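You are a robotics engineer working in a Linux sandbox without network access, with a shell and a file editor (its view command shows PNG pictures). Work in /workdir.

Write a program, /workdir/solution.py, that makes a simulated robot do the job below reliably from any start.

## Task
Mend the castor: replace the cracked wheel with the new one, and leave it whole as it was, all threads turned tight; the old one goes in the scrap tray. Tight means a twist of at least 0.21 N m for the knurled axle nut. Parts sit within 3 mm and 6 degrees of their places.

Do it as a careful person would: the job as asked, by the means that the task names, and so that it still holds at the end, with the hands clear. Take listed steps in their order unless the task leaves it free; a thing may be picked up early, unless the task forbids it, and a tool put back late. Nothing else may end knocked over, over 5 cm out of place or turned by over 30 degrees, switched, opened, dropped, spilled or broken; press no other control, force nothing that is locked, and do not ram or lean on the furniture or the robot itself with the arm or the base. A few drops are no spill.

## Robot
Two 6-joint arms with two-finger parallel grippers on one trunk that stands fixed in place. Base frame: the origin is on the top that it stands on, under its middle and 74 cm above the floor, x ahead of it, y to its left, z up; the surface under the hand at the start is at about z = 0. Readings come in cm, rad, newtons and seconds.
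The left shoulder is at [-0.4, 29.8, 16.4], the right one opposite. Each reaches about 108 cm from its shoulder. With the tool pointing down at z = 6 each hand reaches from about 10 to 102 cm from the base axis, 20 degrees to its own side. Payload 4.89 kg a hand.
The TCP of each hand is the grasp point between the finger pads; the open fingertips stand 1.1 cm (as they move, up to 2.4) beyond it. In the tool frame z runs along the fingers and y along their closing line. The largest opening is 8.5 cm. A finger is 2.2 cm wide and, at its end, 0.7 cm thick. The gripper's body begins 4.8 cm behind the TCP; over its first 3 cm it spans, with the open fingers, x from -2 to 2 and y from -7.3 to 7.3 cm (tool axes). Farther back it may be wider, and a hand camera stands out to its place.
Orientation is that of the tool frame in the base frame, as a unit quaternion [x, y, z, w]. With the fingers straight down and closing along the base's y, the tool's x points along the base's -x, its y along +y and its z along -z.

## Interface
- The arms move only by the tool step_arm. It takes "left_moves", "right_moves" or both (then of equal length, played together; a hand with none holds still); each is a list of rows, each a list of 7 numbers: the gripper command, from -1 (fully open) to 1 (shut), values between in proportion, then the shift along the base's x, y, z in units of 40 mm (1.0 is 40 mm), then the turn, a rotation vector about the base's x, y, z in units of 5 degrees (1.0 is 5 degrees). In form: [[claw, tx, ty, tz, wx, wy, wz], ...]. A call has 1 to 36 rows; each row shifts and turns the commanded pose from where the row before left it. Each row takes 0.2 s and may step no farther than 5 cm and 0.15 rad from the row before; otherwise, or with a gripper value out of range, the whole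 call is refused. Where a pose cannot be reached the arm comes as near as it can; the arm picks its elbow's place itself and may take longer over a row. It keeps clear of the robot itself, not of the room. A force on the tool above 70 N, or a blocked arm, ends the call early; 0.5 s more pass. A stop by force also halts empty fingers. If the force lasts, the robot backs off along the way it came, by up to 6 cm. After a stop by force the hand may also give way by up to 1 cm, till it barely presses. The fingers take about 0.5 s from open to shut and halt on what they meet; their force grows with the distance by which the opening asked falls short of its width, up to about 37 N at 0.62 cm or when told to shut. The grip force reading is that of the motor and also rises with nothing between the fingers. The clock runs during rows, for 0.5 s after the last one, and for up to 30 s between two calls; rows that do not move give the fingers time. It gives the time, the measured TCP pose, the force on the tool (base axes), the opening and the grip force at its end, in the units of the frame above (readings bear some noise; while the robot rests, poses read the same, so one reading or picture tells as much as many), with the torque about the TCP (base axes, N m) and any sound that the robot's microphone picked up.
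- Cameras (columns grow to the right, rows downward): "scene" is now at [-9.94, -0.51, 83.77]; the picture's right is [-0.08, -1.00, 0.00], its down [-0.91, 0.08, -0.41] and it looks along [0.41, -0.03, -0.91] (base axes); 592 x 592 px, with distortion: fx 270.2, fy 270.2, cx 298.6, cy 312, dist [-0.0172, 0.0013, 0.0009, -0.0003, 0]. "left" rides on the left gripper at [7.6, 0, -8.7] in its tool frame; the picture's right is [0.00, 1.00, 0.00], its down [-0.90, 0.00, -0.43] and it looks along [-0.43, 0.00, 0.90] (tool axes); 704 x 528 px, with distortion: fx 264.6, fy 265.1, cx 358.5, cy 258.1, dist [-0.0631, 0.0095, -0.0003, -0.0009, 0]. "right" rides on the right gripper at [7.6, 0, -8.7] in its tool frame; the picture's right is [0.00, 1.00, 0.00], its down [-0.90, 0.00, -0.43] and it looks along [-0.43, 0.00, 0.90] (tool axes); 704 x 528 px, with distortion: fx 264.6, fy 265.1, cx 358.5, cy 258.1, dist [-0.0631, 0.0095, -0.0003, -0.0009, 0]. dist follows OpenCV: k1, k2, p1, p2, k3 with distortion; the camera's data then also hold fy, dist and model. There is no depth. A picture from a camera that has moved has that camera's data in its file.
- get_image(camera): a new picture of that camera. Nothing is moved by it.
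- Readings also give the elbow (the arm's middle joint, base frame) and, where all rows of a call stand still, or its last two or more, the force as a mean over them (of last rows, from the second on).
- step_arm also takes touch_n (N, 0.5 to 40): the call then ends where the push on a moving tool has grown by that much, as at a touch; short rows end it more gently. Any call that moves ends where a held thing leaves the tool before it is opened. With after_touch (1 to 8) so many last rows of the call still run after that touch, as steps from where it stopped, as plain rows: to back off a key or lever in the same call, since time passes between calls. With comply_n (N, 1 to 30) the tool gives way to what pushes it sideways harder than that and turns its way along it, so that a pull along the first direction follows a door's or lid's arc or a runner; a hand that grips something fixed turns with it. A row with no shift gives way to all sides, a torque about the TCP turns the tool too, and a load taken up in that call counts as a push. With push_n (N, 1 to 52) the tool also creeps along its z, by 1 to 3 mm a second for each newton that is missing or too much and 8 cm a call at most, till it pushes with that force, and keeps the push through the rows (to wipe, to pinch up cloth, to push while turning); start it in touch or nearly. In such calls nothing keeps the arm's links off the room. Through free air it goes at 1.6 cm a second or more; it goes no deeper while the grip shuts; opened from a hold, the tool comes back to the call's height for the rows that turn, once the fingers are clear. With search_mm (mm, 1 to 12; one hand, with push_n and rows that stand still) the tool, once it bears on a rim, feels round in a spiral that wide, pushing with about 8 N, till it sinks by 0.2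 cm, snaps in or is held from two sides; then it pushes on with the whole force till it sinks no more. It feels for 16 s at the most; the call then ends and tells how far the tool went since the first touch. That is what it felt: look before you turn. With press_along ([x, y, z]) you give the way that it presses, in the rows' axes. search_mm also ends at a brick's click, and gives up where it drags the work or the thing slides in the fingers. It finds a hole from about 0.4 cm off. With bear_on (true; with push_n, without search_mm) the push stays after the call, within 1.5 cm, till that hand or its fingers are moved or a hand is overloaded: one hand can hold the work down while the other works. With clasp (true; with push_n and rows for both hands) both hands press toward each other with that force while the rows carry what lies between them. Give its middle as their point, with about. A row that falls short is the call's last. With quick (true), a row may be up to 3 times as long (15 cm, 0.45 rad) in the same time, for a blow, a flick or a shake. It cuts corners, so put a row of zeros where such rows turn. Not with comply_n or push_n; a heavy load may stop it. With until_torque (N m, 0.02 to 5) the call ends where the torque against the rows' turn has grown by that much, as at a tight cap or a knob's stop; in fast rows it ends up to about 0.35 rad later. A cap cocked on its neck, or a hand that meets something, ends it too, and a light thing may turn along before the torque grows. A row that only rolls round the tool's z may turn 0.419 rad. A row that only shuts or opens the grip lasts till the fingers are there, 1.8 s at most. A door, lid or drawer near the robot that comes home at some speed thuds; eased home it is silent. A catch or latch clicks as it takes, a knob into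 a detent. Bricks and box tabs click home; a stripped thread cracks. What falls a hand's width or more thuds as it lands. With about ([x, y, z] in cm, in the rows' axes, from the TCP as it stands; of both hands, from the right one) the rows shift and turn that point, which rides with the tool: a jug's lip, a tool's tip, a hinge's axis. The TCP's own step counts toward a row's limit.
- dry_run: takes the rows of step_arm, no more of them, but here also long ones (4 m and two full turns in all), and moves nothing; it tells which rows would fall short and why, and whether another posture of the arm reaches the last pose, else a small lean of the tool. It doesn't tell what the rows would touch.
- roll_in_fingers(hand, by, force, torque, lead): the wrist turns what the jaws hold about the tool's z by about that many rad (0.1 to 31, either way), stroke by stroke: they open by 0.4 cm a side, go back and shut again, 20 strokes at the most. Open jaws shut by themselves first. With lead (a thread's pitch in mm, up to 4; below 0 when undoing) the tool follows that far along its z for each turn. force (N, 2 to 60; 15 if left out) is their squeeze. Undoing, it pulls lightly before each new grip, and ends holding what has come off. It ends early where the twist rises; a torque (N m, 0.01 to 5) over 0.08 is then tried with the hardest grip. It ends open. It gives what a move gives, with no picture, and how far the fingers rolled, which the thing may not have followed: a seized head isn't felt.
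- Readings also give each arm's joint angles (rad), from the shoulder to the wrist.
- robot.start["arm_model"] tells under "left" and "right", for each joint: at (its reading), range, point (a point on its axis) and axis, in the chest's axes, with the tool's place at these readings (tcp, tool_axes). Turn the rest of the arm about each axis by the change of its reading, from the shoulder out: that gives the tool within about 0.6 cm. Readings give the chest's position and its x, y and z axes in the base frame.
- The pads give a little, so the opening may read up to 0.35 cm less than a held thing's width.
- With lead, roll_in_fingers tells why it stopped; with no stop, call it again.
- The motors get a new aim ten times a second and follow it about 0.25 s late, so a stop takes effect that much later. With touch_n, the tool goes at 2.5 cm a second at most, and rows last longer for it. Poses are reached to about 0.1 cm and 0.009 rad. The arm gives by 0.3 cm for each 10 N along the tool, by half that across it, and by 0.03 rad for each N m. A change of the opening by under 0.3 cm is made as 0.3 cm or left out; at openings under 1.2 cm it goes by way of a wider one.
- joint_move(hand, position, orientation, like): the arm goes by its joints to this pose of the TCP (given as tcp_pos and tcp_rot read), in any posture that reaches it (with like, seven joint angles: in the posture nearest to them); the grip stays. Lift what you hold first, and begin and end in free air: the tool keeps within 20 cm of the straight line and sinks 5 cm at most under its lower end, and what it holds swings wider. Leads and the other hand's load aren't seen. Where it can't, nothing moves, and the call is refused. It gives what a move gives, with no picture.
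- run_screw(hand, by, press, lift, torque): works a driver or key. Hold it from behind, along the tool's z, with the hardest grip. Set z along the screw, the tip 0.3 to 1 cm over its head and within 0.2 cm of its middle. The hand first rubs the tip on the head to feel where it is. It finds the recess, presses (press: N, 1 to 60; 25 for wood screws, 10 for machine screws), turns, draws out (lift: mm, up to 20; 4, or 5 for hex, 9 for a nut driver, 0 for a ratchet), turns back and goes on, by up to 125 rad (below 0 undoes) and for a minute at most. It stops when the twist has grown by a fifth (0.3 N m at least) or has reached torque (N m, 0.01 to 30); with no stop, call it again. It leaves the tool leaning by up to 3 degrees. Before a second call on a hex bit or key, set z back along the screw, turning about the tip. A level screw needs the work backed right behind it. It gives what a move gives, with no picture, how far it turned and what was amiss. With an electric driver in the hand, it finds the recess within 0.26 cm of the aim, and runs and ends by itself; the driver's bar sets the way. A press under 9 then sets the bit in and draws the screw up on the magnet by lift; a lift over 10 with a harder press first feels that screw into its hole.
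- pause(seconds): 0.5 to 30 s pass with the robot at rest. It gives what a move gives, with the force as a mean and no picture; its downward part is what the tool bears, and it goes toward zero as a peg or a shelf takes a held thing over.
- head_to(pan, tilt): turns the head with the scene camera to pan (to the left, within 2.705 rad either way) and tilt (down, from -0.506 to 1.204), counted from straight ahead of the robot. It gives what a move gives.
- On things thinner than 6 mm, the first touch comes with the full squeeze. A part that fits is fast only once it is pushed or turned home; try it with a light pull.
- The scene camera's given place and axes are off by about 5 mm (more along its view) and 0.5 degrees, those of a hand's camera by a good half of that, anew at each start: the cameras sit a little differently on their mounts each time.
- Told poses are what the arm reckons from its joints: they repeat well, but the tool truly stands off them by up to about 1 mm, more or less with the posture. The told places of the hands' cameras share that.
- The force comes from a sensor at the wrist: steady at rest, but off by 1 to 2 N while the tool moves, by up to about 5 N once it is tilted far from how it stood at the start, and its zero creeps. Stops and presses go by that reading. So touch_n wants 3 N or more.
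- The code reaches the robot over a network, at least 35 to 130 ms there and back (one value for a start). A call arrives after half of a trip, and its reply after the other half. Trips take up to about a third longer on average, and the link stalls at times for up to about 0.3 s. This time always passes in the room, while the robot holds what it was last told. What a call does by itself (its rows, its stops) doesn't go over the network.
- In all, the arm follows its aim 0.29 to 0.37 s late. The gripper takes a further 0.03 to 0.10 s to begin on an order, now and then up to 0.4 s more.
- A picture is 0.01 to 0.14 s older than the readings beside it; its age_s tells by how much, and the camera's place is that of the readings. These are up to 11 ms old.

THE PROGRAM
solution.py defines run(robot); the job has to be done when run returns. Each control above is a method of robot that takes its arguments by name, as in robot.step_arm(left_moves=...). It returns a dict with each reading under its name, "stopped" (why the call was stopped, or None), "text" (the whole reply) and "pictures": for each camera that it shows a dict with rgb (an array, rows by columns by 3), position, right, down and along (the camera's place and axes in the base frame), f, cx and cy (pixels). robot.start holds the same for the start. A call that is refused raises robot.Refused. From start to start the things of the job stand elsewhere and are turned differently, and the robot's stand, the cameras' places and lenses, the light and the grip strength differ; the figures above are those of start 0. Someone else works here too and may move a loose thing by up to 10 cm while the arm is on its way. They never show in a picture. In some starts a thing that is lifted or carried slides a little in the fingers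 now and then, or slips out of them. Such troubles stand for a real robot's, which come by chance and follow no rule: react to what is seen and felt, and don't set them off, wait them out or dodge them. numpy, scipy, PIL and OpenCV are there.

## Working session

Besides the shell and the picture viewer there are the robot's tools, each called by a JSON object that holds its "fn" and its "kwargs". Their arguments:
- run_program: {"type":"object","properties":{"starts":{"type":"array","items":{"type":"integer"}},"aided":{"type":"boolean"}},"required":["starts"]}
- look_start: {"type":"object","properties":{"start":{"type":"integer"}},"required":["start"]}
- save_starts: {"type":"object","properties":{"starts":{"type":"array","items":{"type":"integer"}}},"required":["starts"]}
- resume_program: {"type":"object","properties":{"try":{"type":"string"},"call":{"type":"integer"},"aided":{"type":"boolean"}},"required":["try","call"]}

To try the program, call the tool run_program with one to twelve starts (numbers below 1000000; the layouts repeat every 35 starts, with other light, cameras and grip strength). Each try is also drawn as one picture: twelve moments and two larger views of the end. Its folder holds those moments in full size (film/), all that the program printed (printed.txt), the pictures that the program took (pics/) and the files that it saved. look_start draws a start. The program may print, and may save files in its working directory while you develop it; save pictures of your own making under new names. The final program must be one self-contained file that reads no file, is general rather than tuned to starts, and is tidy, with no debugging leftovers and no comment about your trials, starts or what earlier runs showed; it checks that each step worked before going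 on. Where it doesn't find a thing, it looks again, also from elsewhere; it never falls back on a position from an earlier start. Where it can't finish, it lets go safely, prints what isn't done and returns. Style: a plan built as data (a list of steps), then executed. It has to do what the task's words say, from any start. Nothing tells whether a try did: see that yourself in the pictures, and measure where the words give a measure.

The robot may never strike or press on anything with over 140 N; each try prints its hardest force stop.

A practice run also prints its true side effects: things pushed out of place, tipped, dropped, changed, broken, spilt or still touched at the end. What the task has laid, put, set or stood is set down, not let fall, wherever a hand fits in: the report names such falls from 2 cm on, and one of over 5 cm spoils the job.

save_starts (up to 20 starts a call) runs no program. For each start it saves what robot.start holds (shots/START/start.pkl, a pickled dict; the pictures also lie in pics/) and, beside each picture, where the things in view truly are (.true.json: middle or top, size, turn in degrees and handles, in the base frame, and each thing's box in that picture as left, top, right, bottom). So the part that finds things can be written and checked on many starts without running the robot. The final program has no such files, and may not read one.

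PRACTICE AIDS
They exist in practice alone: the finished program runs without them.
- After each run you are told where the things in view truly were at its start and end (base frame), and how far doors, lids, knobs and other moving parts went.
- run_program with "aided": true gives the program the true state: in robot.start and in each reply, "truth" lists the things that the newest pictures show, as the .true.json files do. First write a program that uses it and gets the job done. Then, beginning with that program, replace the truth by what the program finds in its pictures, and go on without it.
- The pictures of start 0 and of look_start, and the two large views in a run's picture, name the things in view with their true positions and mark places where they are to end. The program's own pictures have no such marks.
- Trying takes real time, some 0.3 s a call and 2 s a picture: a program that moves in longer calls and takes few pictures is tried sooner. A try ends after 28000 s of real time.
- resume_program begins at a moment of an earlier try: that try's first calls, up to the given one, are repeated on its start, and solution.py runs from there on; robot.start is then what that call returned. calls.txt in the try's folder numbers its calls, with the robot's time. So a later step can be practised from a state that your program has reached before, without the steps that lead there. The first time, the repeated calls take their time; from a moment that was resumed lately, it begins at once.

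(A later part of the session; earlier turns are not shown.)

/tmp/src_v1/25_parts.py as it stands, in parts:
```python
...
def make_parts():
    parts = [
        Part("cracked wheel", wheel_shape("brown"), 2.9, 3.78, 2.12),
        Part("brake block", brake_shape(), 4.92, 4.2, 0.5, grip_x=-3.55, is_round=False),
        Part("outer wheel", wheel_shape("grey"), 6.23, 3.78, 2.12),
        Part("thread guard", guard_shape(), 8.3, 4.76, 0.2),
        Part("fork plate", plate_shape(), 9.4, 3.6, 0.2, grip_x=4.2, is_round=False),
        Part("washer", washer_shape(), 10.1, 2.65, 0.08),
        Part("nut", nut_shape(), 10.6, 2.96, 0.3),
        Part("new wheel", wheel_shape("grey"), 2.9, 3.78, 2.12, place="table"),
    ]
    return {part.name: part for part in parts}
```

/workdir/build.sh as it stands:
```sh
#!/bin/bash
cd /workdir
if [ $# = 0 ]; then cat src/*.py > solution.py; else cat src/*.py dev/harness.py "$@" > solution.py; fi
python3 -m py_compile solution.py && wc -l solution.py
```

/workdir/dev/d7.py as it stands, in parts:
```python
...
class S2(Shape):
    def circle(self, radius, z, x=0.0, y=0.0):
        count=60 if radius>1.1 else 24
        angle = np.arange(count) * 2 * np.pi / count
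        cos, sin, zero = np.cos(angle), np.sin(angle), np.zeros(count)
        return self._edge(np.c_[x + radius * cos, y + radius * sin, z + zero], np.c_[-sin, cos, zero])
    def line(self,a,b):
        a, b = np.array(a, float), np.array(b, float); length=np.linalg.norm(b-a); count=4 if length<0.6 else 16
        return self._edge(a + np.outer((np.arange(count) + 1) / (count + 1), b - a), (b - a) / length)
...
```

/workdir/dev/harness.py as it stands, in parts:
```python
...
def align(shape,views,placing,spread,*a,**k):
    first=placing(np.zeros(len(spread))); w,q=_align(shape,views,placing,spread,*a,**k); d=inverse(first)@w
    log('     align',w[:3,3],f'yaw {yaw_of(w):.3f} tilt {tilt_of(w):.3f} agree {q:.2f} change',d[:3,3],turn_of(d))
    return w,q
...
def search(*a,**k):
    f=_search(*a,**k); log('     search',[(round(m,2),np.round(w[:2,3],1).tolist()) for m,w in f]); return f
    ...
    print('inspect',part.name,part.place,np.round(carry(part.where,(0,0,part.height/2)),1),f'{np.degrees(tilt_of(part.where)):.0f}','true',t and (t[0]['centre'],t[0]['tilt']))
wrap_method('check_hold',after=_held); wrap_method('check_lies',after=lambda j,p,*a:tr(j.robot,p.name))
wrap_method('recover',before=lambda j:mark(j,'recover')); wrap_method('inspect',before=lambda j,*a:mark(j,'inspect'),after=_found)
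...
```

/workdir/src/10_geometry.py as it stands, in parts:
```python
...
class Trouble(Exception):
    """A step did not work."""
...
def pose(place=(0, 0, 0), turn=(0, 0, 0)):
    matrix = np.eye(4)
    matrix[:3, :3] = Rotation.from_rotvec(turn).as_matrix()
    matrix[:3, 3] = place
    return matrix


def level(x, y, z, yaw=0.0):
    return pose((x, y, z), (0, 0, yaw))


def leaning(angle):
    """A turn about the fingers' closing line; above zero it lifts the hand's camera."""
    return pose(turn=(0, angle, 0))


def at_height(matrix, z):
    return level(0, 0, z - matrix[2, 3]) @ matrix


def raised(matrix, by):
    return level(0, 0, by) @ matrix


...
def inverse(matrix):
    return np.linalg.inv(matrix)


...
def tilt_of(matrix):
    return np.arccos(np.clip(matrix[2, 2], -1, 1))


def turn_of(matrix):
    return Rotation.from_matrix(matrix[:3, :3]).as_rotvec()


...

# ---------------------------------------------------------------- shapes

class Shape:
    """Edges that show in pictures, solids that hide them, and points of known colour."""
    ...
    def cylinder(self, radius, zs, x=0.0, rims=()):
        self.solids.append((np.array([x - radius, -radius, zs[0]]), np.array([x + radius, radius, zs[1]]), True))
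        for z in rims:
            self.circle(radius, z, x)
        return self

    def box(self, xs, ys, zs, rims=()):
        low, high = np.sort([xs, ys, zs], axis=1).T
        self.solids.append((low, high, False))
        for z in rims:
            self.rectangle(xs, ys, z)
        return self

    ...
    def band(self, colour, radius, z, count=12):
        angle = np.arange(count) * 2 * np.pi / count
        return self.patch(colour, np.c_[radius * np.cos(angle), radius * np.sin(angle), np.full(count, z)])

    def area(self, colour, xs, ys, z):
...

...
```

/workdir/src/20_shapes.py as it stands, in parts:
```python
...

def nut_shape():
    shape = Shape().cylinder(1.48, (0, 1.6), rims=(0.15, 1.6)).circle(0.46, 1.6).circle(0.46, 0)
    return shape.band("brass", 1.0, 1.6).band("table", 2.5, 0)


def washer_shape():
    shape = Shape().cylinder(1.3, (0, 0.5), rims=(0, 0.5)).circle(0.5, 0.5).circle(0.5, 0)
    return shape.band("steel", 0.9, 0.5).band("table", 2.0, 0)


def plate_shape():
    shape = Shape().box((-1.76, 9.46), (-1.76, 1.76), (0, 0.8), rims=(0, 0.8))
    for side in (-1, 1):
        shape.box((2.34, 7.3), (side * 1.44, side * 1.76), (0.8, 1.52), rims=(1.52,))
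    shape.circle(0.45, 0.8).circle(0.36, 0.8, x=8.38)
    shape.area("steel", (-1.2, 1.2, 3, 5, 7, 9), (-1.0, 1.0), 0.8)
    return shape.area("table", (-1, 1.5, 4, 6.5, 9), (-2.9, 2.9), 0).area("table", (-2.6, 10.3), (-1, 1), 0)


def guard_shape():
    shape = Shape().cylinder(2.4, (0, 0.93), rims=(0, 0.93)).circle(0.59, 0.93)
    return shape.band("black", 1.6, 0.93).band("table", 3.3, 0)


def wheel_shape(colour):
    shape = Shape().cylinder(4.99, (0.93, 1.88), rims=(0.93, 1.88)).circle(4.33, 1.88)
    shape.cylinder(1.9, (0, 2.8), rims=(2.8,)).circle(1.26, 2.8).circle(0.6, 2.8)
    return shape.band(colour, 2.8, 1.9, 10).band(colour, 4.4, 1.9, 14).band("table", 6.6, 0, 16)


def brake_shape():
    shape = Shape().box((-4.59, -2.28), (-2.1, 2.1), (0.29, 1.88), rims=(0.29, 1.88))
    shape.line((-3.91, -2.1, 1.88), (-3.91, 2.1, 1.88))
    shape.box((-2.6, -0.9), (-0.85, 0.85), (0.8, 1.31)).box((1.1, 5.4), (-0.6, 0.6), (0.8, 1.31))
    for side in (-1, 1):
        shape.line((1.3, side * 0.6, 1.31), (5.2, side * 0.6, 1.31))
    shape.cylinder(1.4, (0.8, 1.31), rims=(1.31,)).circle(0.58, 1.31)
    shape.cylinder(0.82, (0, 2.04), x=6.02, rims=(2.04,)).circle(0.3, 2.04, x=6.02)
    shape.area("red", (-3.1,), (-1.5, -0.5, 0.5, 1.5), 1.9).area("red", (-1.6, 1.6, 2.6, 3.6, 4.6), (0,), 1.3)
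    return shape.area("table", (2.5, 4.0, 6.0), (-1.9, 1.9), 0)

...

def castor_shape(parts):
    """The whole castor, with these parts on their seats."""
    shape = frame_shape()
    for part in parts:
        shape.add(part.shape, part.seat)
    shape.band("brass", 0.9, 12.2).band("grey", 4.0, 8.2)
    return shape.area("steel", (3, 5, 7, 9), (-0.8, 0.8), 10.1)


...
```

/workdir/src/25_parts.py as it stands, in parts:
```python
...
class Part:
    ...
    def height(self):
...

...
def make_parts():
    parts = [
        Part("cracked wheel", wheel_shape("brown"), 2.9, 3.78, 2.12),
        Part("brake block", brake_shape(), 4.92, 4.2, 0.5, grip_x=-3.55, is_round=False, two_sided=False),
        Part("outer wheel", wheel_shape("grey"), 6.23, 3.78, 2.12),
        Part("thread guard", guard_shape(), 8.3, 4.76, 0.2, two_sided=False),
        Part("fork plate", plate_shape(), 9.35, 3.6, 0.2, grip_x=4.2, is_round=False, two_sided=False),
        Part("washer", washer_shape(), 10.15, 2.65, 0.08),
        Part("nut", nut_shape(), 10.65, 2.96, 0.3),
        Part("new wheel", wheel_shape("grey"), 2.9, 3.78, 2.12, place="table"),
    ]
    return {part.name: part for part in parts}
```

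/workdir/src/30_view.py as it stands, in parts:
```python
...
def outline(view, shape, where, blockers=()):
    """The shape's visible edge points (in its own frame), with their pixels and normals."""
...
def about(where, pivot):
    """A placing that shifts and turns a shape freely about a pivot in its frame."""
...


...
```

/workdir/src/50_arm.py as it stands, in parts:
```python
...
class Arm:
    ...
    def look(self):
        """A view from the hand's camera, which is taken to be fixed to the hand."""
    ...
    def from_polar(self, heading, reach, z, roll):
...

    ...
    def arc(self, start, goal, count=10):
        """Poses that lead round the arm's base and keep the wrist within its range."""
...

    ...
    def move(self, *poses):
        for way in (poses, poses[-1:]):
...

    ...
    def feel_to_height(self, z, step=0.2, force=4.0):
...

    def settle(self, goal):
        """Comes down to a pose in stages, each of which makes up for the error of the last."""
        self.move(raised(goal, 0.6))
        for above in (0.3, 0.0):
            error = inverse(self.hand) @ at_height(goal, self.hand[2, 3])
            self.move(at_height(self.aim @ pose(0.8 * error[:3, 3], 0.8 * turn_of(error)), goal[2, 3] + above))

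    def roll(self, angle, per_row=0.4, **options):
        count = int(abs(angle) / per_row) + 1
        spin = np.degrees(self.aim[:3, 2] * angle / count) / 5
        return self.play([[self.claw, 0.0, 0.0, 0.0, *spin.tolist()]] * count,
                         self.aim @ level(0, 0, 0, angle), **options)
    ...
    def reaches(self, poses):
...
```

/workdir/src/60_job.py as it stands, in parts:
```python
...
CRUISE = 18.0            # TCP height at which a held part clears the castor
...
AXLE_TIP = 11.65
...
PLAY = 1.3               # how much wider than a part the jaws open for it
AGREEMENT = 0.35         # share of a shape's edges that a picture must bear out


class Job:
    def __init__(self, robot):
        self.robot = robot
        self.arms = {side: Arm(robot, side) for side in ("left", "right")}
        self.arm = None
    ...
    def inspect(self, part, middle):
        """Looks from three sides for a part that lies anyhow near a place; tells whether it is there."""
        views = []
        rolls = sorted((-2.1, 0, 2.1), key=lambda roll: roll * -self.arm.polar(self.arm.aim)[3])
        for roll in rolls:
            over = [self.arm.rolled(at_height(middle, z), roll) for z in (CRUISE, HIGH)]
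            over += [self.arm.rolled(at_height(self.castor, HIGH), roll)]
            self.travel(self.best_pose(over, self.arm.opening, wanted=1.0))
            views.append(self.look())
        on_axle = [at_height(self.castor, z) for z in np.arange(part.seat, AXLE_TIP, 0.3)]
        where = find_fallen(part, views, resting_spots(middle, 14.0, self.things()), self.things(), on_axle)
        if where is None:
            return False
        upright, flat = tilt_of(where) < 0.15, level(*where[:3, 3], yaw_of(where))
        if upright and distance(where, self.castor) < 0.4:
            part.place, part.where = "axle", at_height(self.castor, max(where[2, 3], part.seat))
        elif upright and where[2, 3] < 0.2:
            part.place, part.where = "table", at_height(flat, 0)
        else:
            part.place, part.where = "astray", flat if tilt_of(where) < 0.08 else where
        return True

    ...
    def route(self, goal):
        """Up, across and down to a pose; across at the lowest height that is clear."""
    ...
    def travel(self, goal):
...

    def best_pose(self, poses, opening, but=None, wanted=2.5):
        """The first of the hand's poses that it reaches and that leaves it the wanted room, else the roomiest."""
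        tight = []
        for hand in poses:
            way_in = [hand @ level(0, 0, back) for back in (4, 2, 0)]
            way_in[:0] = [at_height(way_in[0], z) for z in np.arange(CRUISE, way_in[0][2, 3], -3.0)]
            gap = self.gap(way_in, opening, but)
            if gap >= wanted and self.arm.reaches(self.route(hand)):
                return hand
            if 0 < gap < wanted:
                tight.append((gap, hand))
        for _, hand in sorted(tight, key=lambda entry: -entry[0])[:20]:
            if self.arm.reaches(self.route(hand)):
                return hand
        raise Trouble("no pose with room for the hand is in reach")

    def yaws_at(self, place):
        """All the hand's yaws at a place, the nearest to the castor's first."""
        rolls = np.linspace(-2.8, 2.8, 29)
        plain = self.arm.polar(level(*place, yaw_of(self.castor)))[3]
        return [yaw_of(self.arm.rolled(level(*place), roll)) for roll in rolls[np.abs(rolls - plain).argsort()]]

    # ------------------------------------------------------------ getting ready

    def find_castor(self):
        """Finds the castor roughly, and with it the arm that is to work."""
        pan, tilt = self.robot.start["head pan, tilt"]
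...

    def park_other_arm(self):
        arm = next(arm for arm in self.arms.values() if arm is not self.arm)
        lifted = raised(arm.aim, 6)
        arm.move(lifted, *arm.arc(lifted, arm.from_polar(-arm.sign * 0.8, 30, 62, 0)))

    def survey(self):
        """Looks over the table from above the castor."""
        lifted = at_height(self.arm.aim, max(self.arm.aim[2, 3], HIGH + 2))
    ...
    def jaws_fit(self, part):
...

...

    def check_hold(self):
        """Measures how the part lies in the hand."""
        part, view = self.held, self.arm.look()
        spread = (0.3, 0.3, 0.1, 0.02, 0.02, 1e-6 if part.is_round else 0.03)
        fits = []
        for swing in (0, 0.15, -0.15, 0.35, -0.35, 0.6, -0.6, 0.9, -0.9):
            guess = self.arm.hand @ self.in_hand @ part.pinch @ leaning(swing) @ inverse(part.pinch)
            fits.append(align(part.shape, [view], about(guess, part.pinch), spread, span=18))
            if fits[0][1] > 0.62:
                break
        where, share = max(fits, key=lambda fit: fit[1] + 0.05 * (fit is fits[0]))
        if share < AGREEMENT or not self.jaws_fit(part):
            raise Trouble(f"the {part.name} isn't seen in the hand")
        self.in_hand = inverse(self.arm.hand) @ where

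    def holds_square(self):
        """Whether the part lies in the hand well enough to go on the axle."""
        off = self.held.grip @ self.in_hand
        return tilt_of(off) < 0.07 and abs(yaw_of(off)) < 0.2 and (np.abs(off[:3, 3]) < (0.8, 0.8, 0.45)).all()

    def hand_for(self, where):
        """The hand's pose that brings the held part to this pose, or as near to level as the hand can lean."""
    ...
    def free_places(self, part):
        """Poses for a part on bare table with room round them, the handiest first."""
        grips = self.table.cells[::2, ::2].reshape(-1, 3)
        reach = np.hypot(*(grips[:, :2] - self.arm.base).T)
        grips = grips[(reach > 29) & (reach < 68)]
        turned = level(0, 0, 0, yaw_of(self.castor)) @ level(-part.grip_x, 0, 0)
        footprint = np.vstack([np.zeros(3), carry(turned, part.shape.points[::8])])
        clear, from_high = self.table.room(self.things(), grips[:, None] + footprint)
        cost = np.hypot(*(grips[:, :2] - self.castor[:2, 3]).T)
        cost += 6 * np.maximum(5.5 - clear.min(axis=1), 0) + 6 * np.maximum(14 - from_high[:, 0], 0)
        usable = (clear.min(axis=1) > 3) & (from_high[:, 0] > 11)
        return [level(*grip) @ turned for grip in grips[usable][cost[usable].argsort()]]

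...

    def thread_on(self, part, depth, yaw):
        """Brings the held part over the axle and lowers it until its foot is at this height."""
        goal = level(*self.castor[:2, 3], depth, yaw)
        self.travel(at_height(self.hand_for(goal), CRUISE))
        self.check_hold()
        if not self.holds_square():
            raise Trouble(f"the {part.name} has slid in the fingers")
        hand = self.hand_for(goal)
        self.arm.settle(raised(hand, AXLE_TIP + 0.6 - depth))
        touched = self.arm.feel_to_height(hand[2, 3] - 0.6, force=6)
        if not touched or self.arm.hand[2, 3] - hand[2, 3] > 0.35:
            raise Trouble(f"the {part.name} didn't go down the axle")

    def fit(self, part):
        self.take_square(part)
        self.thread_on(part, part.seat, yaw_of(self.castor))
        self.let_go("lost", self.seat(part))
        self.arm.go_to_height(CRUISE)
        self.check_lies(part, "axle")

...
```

```bash
cd /workdir && python3 - <<'EOF'
import re
s=open('src/20_shapes.py').read()
a=s.index('def nut_shape'); b=s.index('def castor_shape')
s=s[:a]+'''def nut_shape():
    shape = Shape().cylinder(1.49, (0, 1.5), rims=(0, 1.5)).circle(0.46, 1.5).circle(0.46, 0)
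    return shape.band("brass", 1.0, 1.5).band("table", 2.5, 0)


def washer_shape():
    shape = Shape().cylinder(1.3, (0, 0.48), rims=(0, 0.48)).circle(0.5, 0.48).circle(0.5, 0)
    return shape.band("steel", 0.9, 0.48).band("table", 2.0, 0)


def plate_shape():
    shape = Shape().box((-1.79, 9.5), (-1.79, 1.79), (0, 0.63), rims=(0.35, 0.63))
    for side in (-1, 1):
        shape.box((2.3, 7.29), (side * 1.46, side * 1.75), (0.63, 1.45), rims=(1.45,))
    shape.circle(0.45, 0.63).circle(0.41, 0.63, x=8.4)
    shape.area("steel", (-1.2, 1.2, 3, 5, 7, 9), (-1.0, 1.0), 0.63)
    return shape.area("table", (-1, 1.5, 4, 6.5, 9), (-2.9, 2.9), 0).area("table", (-2.6, 10.3), (-1, 1), 0)


def guard_shape():
    shape = Shape().cylinder(2.39, (0, 1.0), rims=(0.08, 1.0)).circle(0.58, 1.0)
    return shape.band("black", 1.6, 1.0).band("table", 3.3, 0)


def wheel_shape(colour):
    shape = Shape().cylinder(5.0, (1.0, 1.8), rims=(1.0, 1.8)).circle(4.35, 1.8)
    shape.cylinder(1.9, (0, 2.74), rims=(2.74,)).circle(1.27, 2.74).circle(0.58, 2.74)
    return shape.band(colour, 2.8, 1.8, 10).band(colour, 4.4, 1.8, 14).band("table", 6.6, 0, 16)


def brake_shape():
    shape = Shape().box((-4.59, -2.29), (-2.1, 2.1), (0.28, 1.87), rims=(0.28, 1.87))
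    shape.line((-3.92, -2.1, 1.87), (-3.92, 2.1, 1.87))
    shape.box((-2.6, -0.9), (-0.85, 0.85), (0.8, 1.27)).box((1.1, 5.4), (-0.6, 0.6), (0.8, 1.27))
    for side in (-1, 1):
        shape.line((1.3, side * 0.6, 1.27), (5.2, side * 0.6, 1.27))
    shape.cylinder(1.4, (0.8, 1.27), rims=(1.27,)).circle(0.57, 1.27)
    shape.cylinder(0.82, (0, 2.0), x=6.02, rims=(2.0,)).circle(0.28, 2.0, x=6.02)
    shape.area("red", (-3.1,), (-1.5, -0.5, 0.5, 1.5), 1.87).area("red", (-1.6, 1.6, 2.6, 3.6, 4.6), (0,), 1.27)
    return shape.area("table", (2.5, 4.0, 6.0), (-1.9, 1.9), 0)


def frame_shape():
    """What stays on the table: base plate, post, swivel, clamp block and axle."""
    shape = Shape().box((-4.05, 16.55), (-4.54, 4.54), (0, 0.5), rims=(0, 0.5))
    shape.box((7.4, 9.4), (-1.7, 1.7), (0.5, 9.35), rims=(9.35,))
    shape.box((12.0, 15.0), (-2.3, 2.3), (0.5, 8.0))
    shape.box((9.4, 11.3), (-3.3, 3.3), (2.6, 9.3)).box((-1.8, 9.4), (-1.8, 1.8), (0.5, 2.5))
    shape.box((14.6, 16.4), (-0.9, 0.9), (5.0, 6.9))
    shape.cylinder(2.4, (2.5, 3.5)).cylinder(0.55, (2.5, 11.6)).cylinder(0.55, (2.5, 7.2), x=6.0)
    shape.area("blue", (5.5, 8, 12.5, 15.5), (-3.8, 3.8), 0.5).area("blue", (13, 14.2), (-1.5, 1.5), 8.0)
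    return shape.area("table", (-2, 3, 8, 13), (-7.5, 7.5), 0).area("table", (-7.5,), (-3, 3), 0)


'''+s[b:]
open('src/20_shapes.py','w').write(s)
s=open('src/25_parts.py').read()
s=s.replace('plate_shape(), 9.35,','plate_shape(), 9.4,').replace('washer_shape(), 10.15,','washer_shape(), 10.12,').replace('nut_shape(), 10.65,','nut_shape(), 10.63,').replace('guard_shape(), 8.3,','guard_shape(), 8.25,').replace('4.92,','4.95,').replace('6.23,','6.26,').replace(', 2.9,',', 2.88,')
open('src/25_parts.py','w').write(s)
EOF
cd dev && python3 d5.py | awk 'NR<=6 || NR%2==1' | cut -c1-200
```

```text
016_start0 0.74 [ 28.188 -15.558] [ 28.18  -15.566] 0.780 0.780 tilt 0.0035 [-0.287 -0.162 -0.081 -0.003  0.002  0.003] [-0.253 -0.121 -0.014  0.001 -0.     0.002]
016_start1 0.72 [ 28.277 -15.559] [ 28.269 -15.565] 0.785 0.786 tilt 0.0007 [-0.177  0.246 -0.704 -0.002  0.001  0.002] [-0.146  0.272 -0.633  0.001 -0.001  0.001]
016_start16 0.75 [ 24.768 -12.052] [ 24.763 -12.056] 0.780 0.780 tilt 0.0009 [ 0.143  0.016 -0.504 -0.005  0.    -0.001] [ 0.169  0.064 -0.439 -0.001 -0.001 -0.001]
016_start26 0.74 [26.854 14.143] [26.849 14.145] -0.784 -0.784 tilt 0.0004 [-0.114 -0.072  0.196  0.002  0.001  0.001] [-0.117 -0.038  0.261  0.005  0.001  0.001]
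016_start3 0.69 [ 28.249 -15.56 ] [ 28.242 -15.561] 0.788 0.787 tilt 0.0012 [-0.05  -0.148 -0.103 -0.006 -0.002 -0.001] [-0.058 -0.136 -0.032 -0.004 -0.002 -0.001]
016_start7 0.73 [26.896 14.168] [26.889 14.171] -0.782 -0.782 tilt 0.0008 [ 0.044 -0.141  0.131  0.001  0.    -0.   ] [ 0.043 -0.116  0.194  0.005  0.    -0.   ]
brake block   016_start0   32 [-0.026  0.051 -0.105] A 0.79 [-0.014 -0.03 ] 0.005  free 0.80 [-0.036 -0.033  0.021] [-0.004  0.002  0.004]
brake block   016_start1   51 [-0.026  0.034 -0.025] A 0.78 [-0.044 -0.016] 0.006  free 0.79 [-0.004 -0.016 -0.042] [-0.004 -0.003  0.004]
brake block   016_start16  29 [ 0.005 -0.012 -0.055] A 0.67 [-0.057  0.008] -0.010  free 0.67 [-0.05   0.01  -0.002] [ 0.009 -0.002 -0.005]
brake block   016_start26  29 [ 0.024  0.04  -0.075] A 0.78 [-0.059 -0.043] 0.010  free 0.77 [-0.049 -0.042 -0.008] [ 0.002 -0.001  0.011]
brake block   016_start3   29 [-0.007  0.034 -0.075] A 0.78 [-0.06   0.004] -0.001  free 0.78 [-0.016  0.006 -0.053] [ 0.003 -0.001  0.002]
brake block   016_start7   31 [-0.009  0.002 -0.115] A 0.77 [-0.049 -0.017] -0.002  free 0.76 [ 0.008 -0.012 -0.079] [ 0.001  0.001 -0.002]
cracked wheel 016_start0   36 [ 0.038 -0.004 -0.032] A 0.42 [-0.069  0.048] 0.000  free 0.77 [ 0.     0.001 -0.166] [-0.005 -0.002 -0.   ]
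cracked wheel 016_start16  33 [-0.016 -0.007  0.008] A 0.73 [-0.022  0.006] -0.000  free 0.77 [-0.003  0.006 -0.057] [-0.001  0.    -0.   ]
cracked wheel 016_start26  33 [ 0.01   0.017 -0.022] A 0.69 [ 0.012 -0.019] 0.000  free 0.73 [ 0.028 -0.027 -0.047] [-0.004  0.001  0.   ]
cracked wheel 016_start3   33 [-0.028 -0.002 -0.002] A 0.65 [-0.012 -0.001] -0.000  free 0.70 [ 0.015  0.001 -0.067] [ 0.001 -0.001  0.   ]
cracked wheel 016_start7   35 [-0.044  0.014  0.018] A 0.45 [-0.015 -0.008] 0.000  free 0.71 [ 0.043 -0.008 -0.136] [ 0.001 -0.003 -0.   ]
fork plate    016_start0   20 [-0.075 -0.015  0.005] A 0.65 [-0.009  0.067] -0.002  free 0.82 [ 0.056  0.063 -0.172] [ 0.002 -0.011 -0.001]
fork plate    016_start1   17 [ 0.003  0.029 -0.005] A 0.59 [ 0.048 -0.022] 0.006  free 0.77 [ 0.106 -0.004 -0.187] [-0.003 -0.015 -0.001]
fork plate    016_start16  17 [-0.038  0.045  0.065] A 0.66 [ 0.011 -0.022] 0.000  free 0.83 [ 0.068 -0.031 -0.173] [ 0.001 -0.013  0.002]
fork plate    016_start26  17 [-0.061  0.05   0.005] A 0.57 [ 0.066 -0.05 ] 0.004  free 0.76 [ 0.116 -0.056 -0.131] [-0.004 -0.012  0.004]
fork plate    016_start3   17 [-0.042 -0.021  0.005] A 0.51 [-0.03  -0.031] 0.004  free 0.73 [ 0.133 -0.007 -0.184] [ 0.    -0.002 -0.001]
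fork plate    016_start7   17 [-0.037 -0.022 -0.065] A 0.61 [0.072 0.007] -0.001  free 0.70 [ 0.109 -0.001 -0.116] [-0.004 -0.006  0.   ]
nut           016_start0   12 [0. 0. 0.] A 0.75 [0.1   0.015] -0.000  free 0.75 [0.098 0.014 0.008] [-0.001 -0.004 -0.   ]
nut           016_start1    9 [0. 0. 0.] A 0.81 [-0.007  0.014] 0.000  free 0.82 [-0.004  0.014  0.007] [ 0.001 -0.008  0.   ]
nut           016_start16   9 [0. 0. 0.] A 0.78 [0.112 0.001] 0.000  free 0.79 [ 0.034 -0.002  0.13 ] [ 0.003 -0.006 -0.   ]
nut           016_start26   9 [0. 0. 0.] A 0.64 [0.115 0.003] -0.000  free 0.63 [0.026 0.001 0.131] [-0.003  0.007 -0.   ]
nut           016_start3    9 [0. 0. 0.] A 0.78 [ 0.031 -0.004] -0.000  free 0.80 [ 0.064 -0.003 -0.033] [ 0.001 -0.01   0.   ]
nut           016_start7    9 [0. 0. 0.] A 0.70 [0.034 0.006] 0.000  free 0.72 [ 0.067  0.007 -0.063] [-0.001  0.018 -0.   ]
outer wheel   016_start0   28 [-0.047 -0.032  0.028] A 0.70 [-0.017  0.045] 0.000  free 0.73 [ 0.011  0.039 -0.065] [-0.003  0.001 -0.   ]
outer wheel   016_start1   47 [ 0.052 -0.017  0.058] A 0.65 [-0.026  0.03 ] -0.000  free 0.66 [-0.006  0.025 -0.064] [-0.001  0.002 -0.   ]
outer wheel   016_start16  25 [ 0.04  -0.007 -0.022] A 0.73 [-0.012  0.001] 0.000  free 0.75 [ 0.024 -0.002 -0.05 ] [-0.003 -0.007 -0.   ]
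outer wheel   016_start26  25 [-0.032 -0.04   0.048] A 0.70 [0.036 0.037] -0.000  free 0.70 [ 0.06   0.045 -0.039] [ 0.005 -0.007  0.   ]
outer wheel   016_start3   25 [-0.013 -0.017  0.018] A 0.62 [-0.005  0.014] 0.000  free 0.65 [ 0.034  0.014 -0.083] [ 0.003 -0.005 -0.   ]
outer wheel   016_start7   25 [-0.016  0.014  0.018] A 0.71 [-0.01  -0.011] 0.000  free 0.72 [ 0.009 -0.01  -0.04 ] [ 0.001 -0.001  0.   ]
thread guard  016_start0   24 [ 0.031 -0.039 -0.037] A 0.78 [-0.022  0.061] -0.000  free 0.83 [ 0.024  0.066 -0.074] [0.004 0.001 0.   ]
thread guard  016_start1   43 [-0.054  0.004 -0.137] A 0.78 [0.038 0.015] -0.000  free 0.81 [ 0.072  0.013 -0.055] [-0.005 -0.004 -0.   ]
thread guard  016_start16  21 [-0.023  0.014 -0.067] A 0.75 [-0.024 -0.009] -0.000  free 0.82 [ 0.015 -0.014 -0.061] [-0.003  0.006  0.   ]
thread guard  016_start26  21 [-0.018 -0.011 -0.097] A 0.77 [0.018 0.014] 0.000  free 0.80 [ 0.08  0.01 -0.1 ] [-0.001 -0.     0.   ]
thread guard  016_start3   21 [ 0.001 -0.016 -0.077] A 0.53 [-0.039  0.02 ] -0.000  free 0.85 [ 0.067  0.016 -0.192] [-0.    -0.002  0.   ]
thread guard  016_start7   21 [ 0.02  -0.021 -0.047] A 0.61 [-0.012  0.023] -0.000  free 0.81 [ 0.061  0.03  -0.141] [ 0.003  0.003 -0.   ]
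washer        016_start0   16 [-0.031 -0.026  0.097] A 0.72 [-0.024  0.038] 0.000  free 0.74 [-0.061  0.037  0.055] [ 0.002 -0.007 -0.   ]
washer        016_start1   13 [-0.011 -0.075  0.007] A 0.79 [-0.016  0.097] -0.000  free 0.74 [-0.071  0.091  0.085] [-0.003 -0.004 -0.   ]
washer        016_start16  13 [-0.014  0.005 -0.043] A 0.74 [-0.004  0.008] 0.000  free 0.78 [-0.098 -0.003  0.132] [-0.001  0.     0.   ]
washer        016_start26  13 [-0.011  0.032  0.057] A 0.90 [-0.017 -0.042] -0.000  free 0.92 [-0.083 -0.04   0.107] [ 0.003 -0.007  0.   ]
washer        016_start3   13 [-0.019 -0.006  0.077] A 0.74 [-0.048  0.008] -0.000  free 0.79 [-0.102  0.007  0.077] [ 0.002 -0.004 -0.   ]
washer        016_start7   13 [-0.064  0.009  0.047] A 0.91 [-0.038 -0.008] 0.000  free 0.94 [-0.107 -0.008  0.12 ] [ 0.    -0.008 -0.   ]
```

```bash
cd /workdir && python3 - <<'EOF'
def sub(path,old,new,count=1):
    s=open(path).read(); assert s.count(old)>=1,(path,old); open(path,'w').write(s.replace(old,new) if count==0 else s.replace(old,new,count))
def method(path,name,new):
    s=open(path).read(); a=s.index(f'    def {name}(')
    import re
    m=re.search(r'\n\n(    def |    # ---|    @|\n|$)',s[a:]); b=a+m.start() if m else len(s.rstrip('\n'))
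    open(path,'w').write(s[:a]+new.strip('\n')+s[b:])
open('dev/ed.py','w').write('''import re
def sub(path,old,new,count=1):
    path='/workdir/src/'+[f for f in sorted(__import__('os').listdir('/workdir/src')) if f.startswith(path)][0]
    s=open(path).read(); assert s.count(old)>=1,(path,old); open(path,'w').write(s.replace(old,new) if count==0 else s.replace(old,new,count))
def method(path,name,new):
    path='/workdir/src/'+[f for f in sorted(__import__('os').listdir('/workdir/src')) if f.startswith(path)][0]
    s=open(path).read(); a=s.index(f'    def {name}(')
    m=re.search(r'\\n\\n(    def |    # ---|    @|\\n|$)',s[a:]); b=a+m.start() if m else len(s.rstrip('\\n'))
    open(path,'w').write(s[:a]+new.strip('\\n')+s[b:] if new else s[:a]+s[b+2:])
def function(path,name,new):
    path='/workdir/src/'+[f for f in sorted(__import__('os').listdir('/workdir/src')) if f.startswith(path)][0]
    s=open(path).read(); a=s.index(f'\\ndef {name}(')+1
    m=re.search(r'\\n\\n\\n',s[a:]); b=a+m.start() if m else len(s.rstrip('\\n'))
    open(path,'w').write(s[:a]+new.strip('\\n')+s[b:] if new else s[:a]+s[b+3:])
''')
EOF
cd dev && python3 - <<'EOF'
from ed import *
sub('20','(-1.79, 9.5), (-1.79, 1.79)','(-1.77, 9.5), (-1.77, 1.77)')
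method('50','settle','''
    def settle(self, goal):
        """Comes down to a pose in stages, and makes up for their mean error in the last."""
        errors = []
        for above in (0.9, 0.6, 0.3):
            self.move(raised(goal, above))
            error = inverse(self.aim) @ self.hand
            errors.append([error[:3, 3], turn_of(error)])
        self.aim = self.aim @ pose(*0.75 * np.mean(errors, axis=0))
        self.move(goal)
''')
method('60','park_other_arm','''
    def park_other_arm(self):
        arm = next(arm for arm in self.arms.values() if arm is not self.arm)
        lifted, heading = raised(arm.aim, 6), -arm.sign * 0.8
        arm.move(lifted, *arm.arc(lifted, arm.from_polar(heading, 32, 60, 0)),
                 arm.from_polar(heading, 45, 92, 0) @ leaning(-np.pi / 2))
''')
method('60','check_hold','''
    def check_hold(self):
        """Measures how the part lies in the hand; its height and tilt change only if it has plainly slid."""
        part, view, last = self.held, self.arm.look(), self.arm.hand @ self.in_hand
        twist = 1e-6 if part.is_round else 0.03

        def fit(swing, sink, tilt):
            guess = last @ part.pinch @ leaning(swing) @ inverse(part.pinch)
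            return align(part.shape, [view], about(guess, part.pinch), (0.3, 0.3, sink, tilt, tilt, twist), span=18)

        where, share = fit(0, 0.3, 0.02)
        if share < 0.5:
            fits = [(where, share), *(fit(swing, 0.3, 0.04) for swing in (0.15, -0.15, 0.35, -0.35, 0.6, -0.6))]
            where, share = max(fits, key=lambda fit: fit[1] ** 2 * len(outline(view, part.shape, fit[0])[0]))
        if share < AGREEMENT or not self.jaws_fit(part):
            raise Trouble(f"the {part.name} isn't seen in the hand")
        slide = inverse(last @ part.pinch) @ where @ part.pinch
        if abs(slide[2, 3]) < 0.22 and tilt_of(slide) < 0.035:
            where = fit(0, 1e-6, 1e-6)[0]
        self.in_hand = inverse(self.arm.hand) @ where
''')
method('60','best_pose','''
    def best_pose(self, poses, opening, but=None, wanted=2.5):
        """The first of the hand's poses that it reaches and that leaves it the wanted room, else the roomiest."""
        tight, barred = [], []

        def in_reach(hand):
            if len(barred) > 15 or any(alike(hand, other) for other in barred):
                return False
            if self.arm.reaches(self.route(hand)):
                return True
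            barred.append(hand)
            return False

        for hand in poses:
            way_in = [hand @ level(0, 0, back) for back in (4, 2, 0)]
            way_in[:0] = [at_height(way_in[0], z) for z in np.arange(CRUISE, way_in[0][2, 3], -3.0)]
            gap = self.gap(way_in, opening, but)
            if gap >= wanted and in_reach(hand):
                return hand
            if 0 < gap < wanted:
                tight.append((gap, hand))
        for _, hand in sorted(tight, key=lambda entry: -entry[0]):
            if in_reach(hand):
                return hand
        raise Trouble("no pose with room for the hand is in reach")
''')
sub('10','''

# ---------------------------------------------------------------- shapes''','''

def alike(a, b):
    change = inverse(a) @ b
    return np.linalg.norm(change[:3, 3]) < 1.0 and np.linalg.norm(turn_of(change)) < 0.3


# ---------------------------------------------------------------- shapes''')
method('60','thread_on','''
    def thread_on(self, part, depth, yaw):
        """Brings the held part over the axle and lowers it until its foot is at this height."""
        goal = level(*self.castor[:2, 3], depth, yaw)
        self.travel(at_height(self.hand_for(goal), CRUISE))
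        self.check_hold()
        if not self.holds_square():
            raise Trouble(f"the {part.name} has slid in the fingers")
        self.arm.settle(raised(self.hand_for(goal), AXLE_TIP + 0.5 - depth))
        for x, y, turn in NUDGES:
            hand = self.hand_for(goal @ level(x, y, 0, turn))
            self.arm.move(at_height(hand, self.arm.aim[2, 3]))
            if not self.arm.feel_to_height(hand[2, 3] - 0.7, force=6):
                break
            if self.arm.hand[2, 3] - hand[2, 3] < 0.35:
                return
            self.arm.move(raised(self.arm.aim, 0.4))
        raise Trouble(f"the {part.name} didn't go down the axle")
''')
sub('60','''AGREEMENT = 0.35 ''','''AGREEMENT = 0.35 ''')
sub('60','''must bear out

''','''must bear out

# Shifts and turns with which a part is tried when it catches on the axle or on a pin.
NUDGES = [(0, 0, 0), (0.12, 0, 0), (-0.12, 0, 0), (0, 0, 0.014), (0, 0, -0.014), (0, 0.1, 0), (0, -0.1, 0),
          (0.25, 0, 0), (-0.25, 0, 0)]

''')
sub('60','''        reach = np.hypot(*(grips[:, :2] - self.arm.base).T)
        grips = grips[(reach > 29) & (reach < 68)]''','''        reach = np.hypot(*(grips[:, :2] - self.arm.base).T)
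        grips = grips[(reach > 29) & (reach < 68) & (grips[:, 0] > 14)]''')
EOF
cd .. && ./build.sh dev/none.py
```

```text
1557 solution.py
```

{"fn": "run_program", "kwargs": {"starts": [0,7,26], "aided": true}}

```text
start 0: the program ran to its end; ended at 883 s after 626 calls; force stops 0; side effects: none; picture: runs/018_start0/film.png
truly, at the start (base frame, cm): new wheel middle [55.9, -29.0, 1.4], turned -50.0 degrees; brake block middle [29.1, -14.7, 6.0], turned -45.0 degrees; outer wheel middle [28.3, -15.6, 7.7], turned -45.0 degrees; thread guard middle [28.3, -15.6, 8.8], turned -45.0 degrees; fork plate middle [31.0, -12.8, 10.2], turned -45.0 degrees; thick washer middle [28.3, -15.6, 10.4], turned -45.0 degrees; knurled axle nut middle [28.3, -15.6, 11.4], turned -45.0 degrees; cracked wheel middle [28.3, -15.6, 4.3], turned -45.0 degrees; scrap tray top [8.1, 13.1, 0.4], turned -45.0 degrees; leaflet middle [50.8, 2.6, 13.3], turned -48.0 degrees
truly, at the end (base frame, cm): new wheel middle [28.3, -15.6, 4.3], turned -45.0 degrees; outer wheel middle [28.3, -15.6, 7.7], turned 3.0 degrees; thread guard middle [28.3, -15.6, 8.8], turned -40.0 degrees; fork plate middle [31.0, -12.8, 10.2], turned -45.0 degrees; thick washer middle [28.3, -15.6, 10.4], turned 137.0 degrees; knurled axle nut middle [41.1, -30.1, 0.8], turned 47.0 degrees; cracked wheel middle [8.2, 13.2, 1.8], turned -84.0 degrees; scrap tray top [8.1, 13.1, 0.4], turned -45.0 degrees; leaflet middle [50.8, 2.6, 13.3], turned -48.0 degrees
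Trouble in the step 'take off the nut': stopped in row 1 (right hand): the held thing left the tool; the commanded pose is now the
inspect nut axle [ 28.2 -15.6  12.1] 0 true ([28.3, -15.6, 12.2], 0)
Trouble in the step 'fit the new wheel': the new wheel has moved
Trouble in the step 'fit the brake block': stopped in row 4 (right hand): the held thing left the tool; the commanded pose is now 
inspect brake block table [ 61.6 -39.6   1. ] 0 true ([62.0, -38.5, 1.0], 0)
Trouble in the step 'fit the washer': the washer isn't seen where it was put
inspect washer axle [ 28.2 -15.6  10.4] 0 true ([28.3, -15.6, 10.4], 0)
Trouble in the step 'fit the washer': the washer isn't seen where it was put
inspect washer astray [ 31.2 -10.1   3.6] 82 true ([28.3, -15.6, 10.4], 0)
Trouble in the step 'fit the washer': the hand can't get at the washer
Trouble in the step 'fit the washer': the hand can't get at the washer
Trouble in the step 'fit the washer': the hand can't get at the washer
Trouble in the step 'fit the washer': the hand can't get at the washer
Trouble in the step 'fit the washer': the hand can't get at the washer
Trouble in the step 'fit the washer': the hand can't get at the washer
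Not done: fit the washer; screw on the nut; tighten the nut; lift the hand clear

start 7: the program ran to its end; ended at 823 s after 590 calls; force stops 0; side effects: none; picture: runs/018_start7/film.png
truly, at the start (base frame, cm): new wheel middle [17.4, 4.3, 1.4], turned 24.0 degrees; outer wheel middle [26.9, 14.1, 7.7], turned -135.0 degrees; thread guard middle [26.9, 14.1, 8.8], turned -135.0 degrees; fork plate middle [29.6, 11.4, 10.2], turned -135.0 degrees; knurled axle nut middle [26.9, 14.1, 11.4], turned -135.0 degrees; cracked wheel middle [26.9, 14.1, 4.3], turned -135.0 degrees; scrap tray top [55.5, 34.3, 0.4], turned -135.0 degrees; leaflet middle [52.8, -3.7, 13.3], turned -138.0 degrees; scrap tray middle [55.5, 34.3, 2.0], turned -135.0 degrees
truly, at the end (base frame, cm): new wheel middle [26.9, 14.2, 4.3], turned 148.0 degrees; outer wheel middle [26.9, 14.2, 7.7], turned -139.0 degrees; thread guard middle [26.9, 14.1, 8.8], turned -175.0 degrees; fork plate middle [29.6, 11.4, 10.2], turned -135.0 degrees; thick washer middle [26.9, 14.2, 10.4], turned 13.0 degrees; knurled axle nut middle [43.0, 24.0, 0.8], turned -85.0 degrees; cracked wheel middle [55.7, 34.1, 1.8], turned -129.0 degrees; scrap tray top [55.5, 34.3, 0.4], turned -135.0 degrees; leaflet middle [52.8, -3.7, 13.3], turned -138.0 degrees
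Trouble in the step 'take off the washer': stopped in row 16 (left hand): the held thing left the tool; the commanded pose is now 
inspect washer table [33.8 22.2  0.2] 0 true ([33.8, 22.2, 0.3], 0)
Trouble in the step 'fit the brake block': stopped in row 6 (left hand): the held thing left the tool; the commanded pose is now t
inspect brake block table [ 23.9 -11.    1. ] 0 true ([24.7, -11.8, 1.0], 0)
Trouble in the step 'fit the washer': the washer has slid in the fingers
Trouble in the step 'fit the washer': the washer isn't seen where it was put
inspect washer astray [29.8  8.8  4. ] 99 true ([26.9, 14.2, 10.4], 0)
Trouble in the step 'fit the washer': the hand can't get at the washer
Trouble in the step 'fit the washer': the hand can't get at the washer
Trouble in the step 'fit the washer': the hand can't get at the washer
Trouble in the step 'fit the washer': the hand can't get at the washer
Trouble in the step 'fit the washer': the hand can't get at the washer
Trouble in the step 'fit the washer': the hand can't get at the washer
Not done: fit the washer; screw on the nut; tighten the nut; lift the hand clear

start 26: the program ran to its end; ended at 732 s after 540 calls; force stops 0; side effects: none; picture: runs/018_start26/film.png
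truly, at the start (base frame, cm): new wheel middle [10.8, -8.2, 1.4], turned -118.0 degrees; brake block middle [27.7, 13.3, 6.0], turned -135.0 degrees; outer wheel middle [26.9, 14.1, 7.7], turned -135.0 degrees; thread guard middle [26.9, 14.1, 8.8], turned -135.0 degrees; fork plate middle [29.6, 11.4, 10.2], turned -135.0 degrees; thick washer middle [26.9, 14.1, 10.4], turned -135.0 degrees; knurled axle nut middle [26.9, 14.1, 11.4], turned -135.0 degrees; cracked wheel middle [26.9, 14.1, 4.3], turned -135.0 degrees; scrap tray top [55.5, 34.3, 0.4], turned -135.0 degrees; leaflet middle [52.1, -1.1, 13.3], turned -130.0 degrees; scrap tray middle [55.5, 34.3, 2.0], turned -135.0 degrees
truly, at the end (base frame, cm): new wheel middle [26.8, 14.1, 4.3], turned 64.0 degrees; outer wheel middle [26.9, 14.1, 7.7], turned 135.0 degrees; thread guard middle [26.9, 14.1, 8.8], turned 176.0 degrees; fork plate middle [29.5, 11.4, 10.2], turned -135.0 degrees; thick washer middle [26.9, 14.1, 10.4], turned 136.0 degrees; knurled axle nut middle [43.0, 24.1, 0.8], turned -80.0 degrees; cracked wheel middle [55.8, 34.1, 1.8], turned -140.0 degrees; scrap tray top [55.5, 34.3, 0.4], turned -135.0 degrees; leaflet middle [52.1, -1.1, 13.3], turned -130.0 degrees
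Trouble in the step 'fit the outer wheel': the outer wheel has moved
Trouble in the step 'fit the washer': the washer isn't seen where it was put
inspect washer astray [29.9  8.8  3.7] 98 true ([26.9, 14.1, 10.4], 0)
Trouble in the step 'fit the washer': the hand can't get at the washer
Trouble in the step 'fit the washer': the hand can't get at the washer
Trouble in the step 'fit the washer': the hand can't get at the washer
Trouble in the step 'fit the washer': the hand can't get at the washer
Trouble in the step 'fit the washer': the hand can't get at the washer
Trouble in the step 'fit the washer': the hand can't get at the washer
Trouble in the step 'fit the washer': the hand can't get at the washer
Not done: fit the washer; screw on the nut; tighten the nut; lift the hand clear
```

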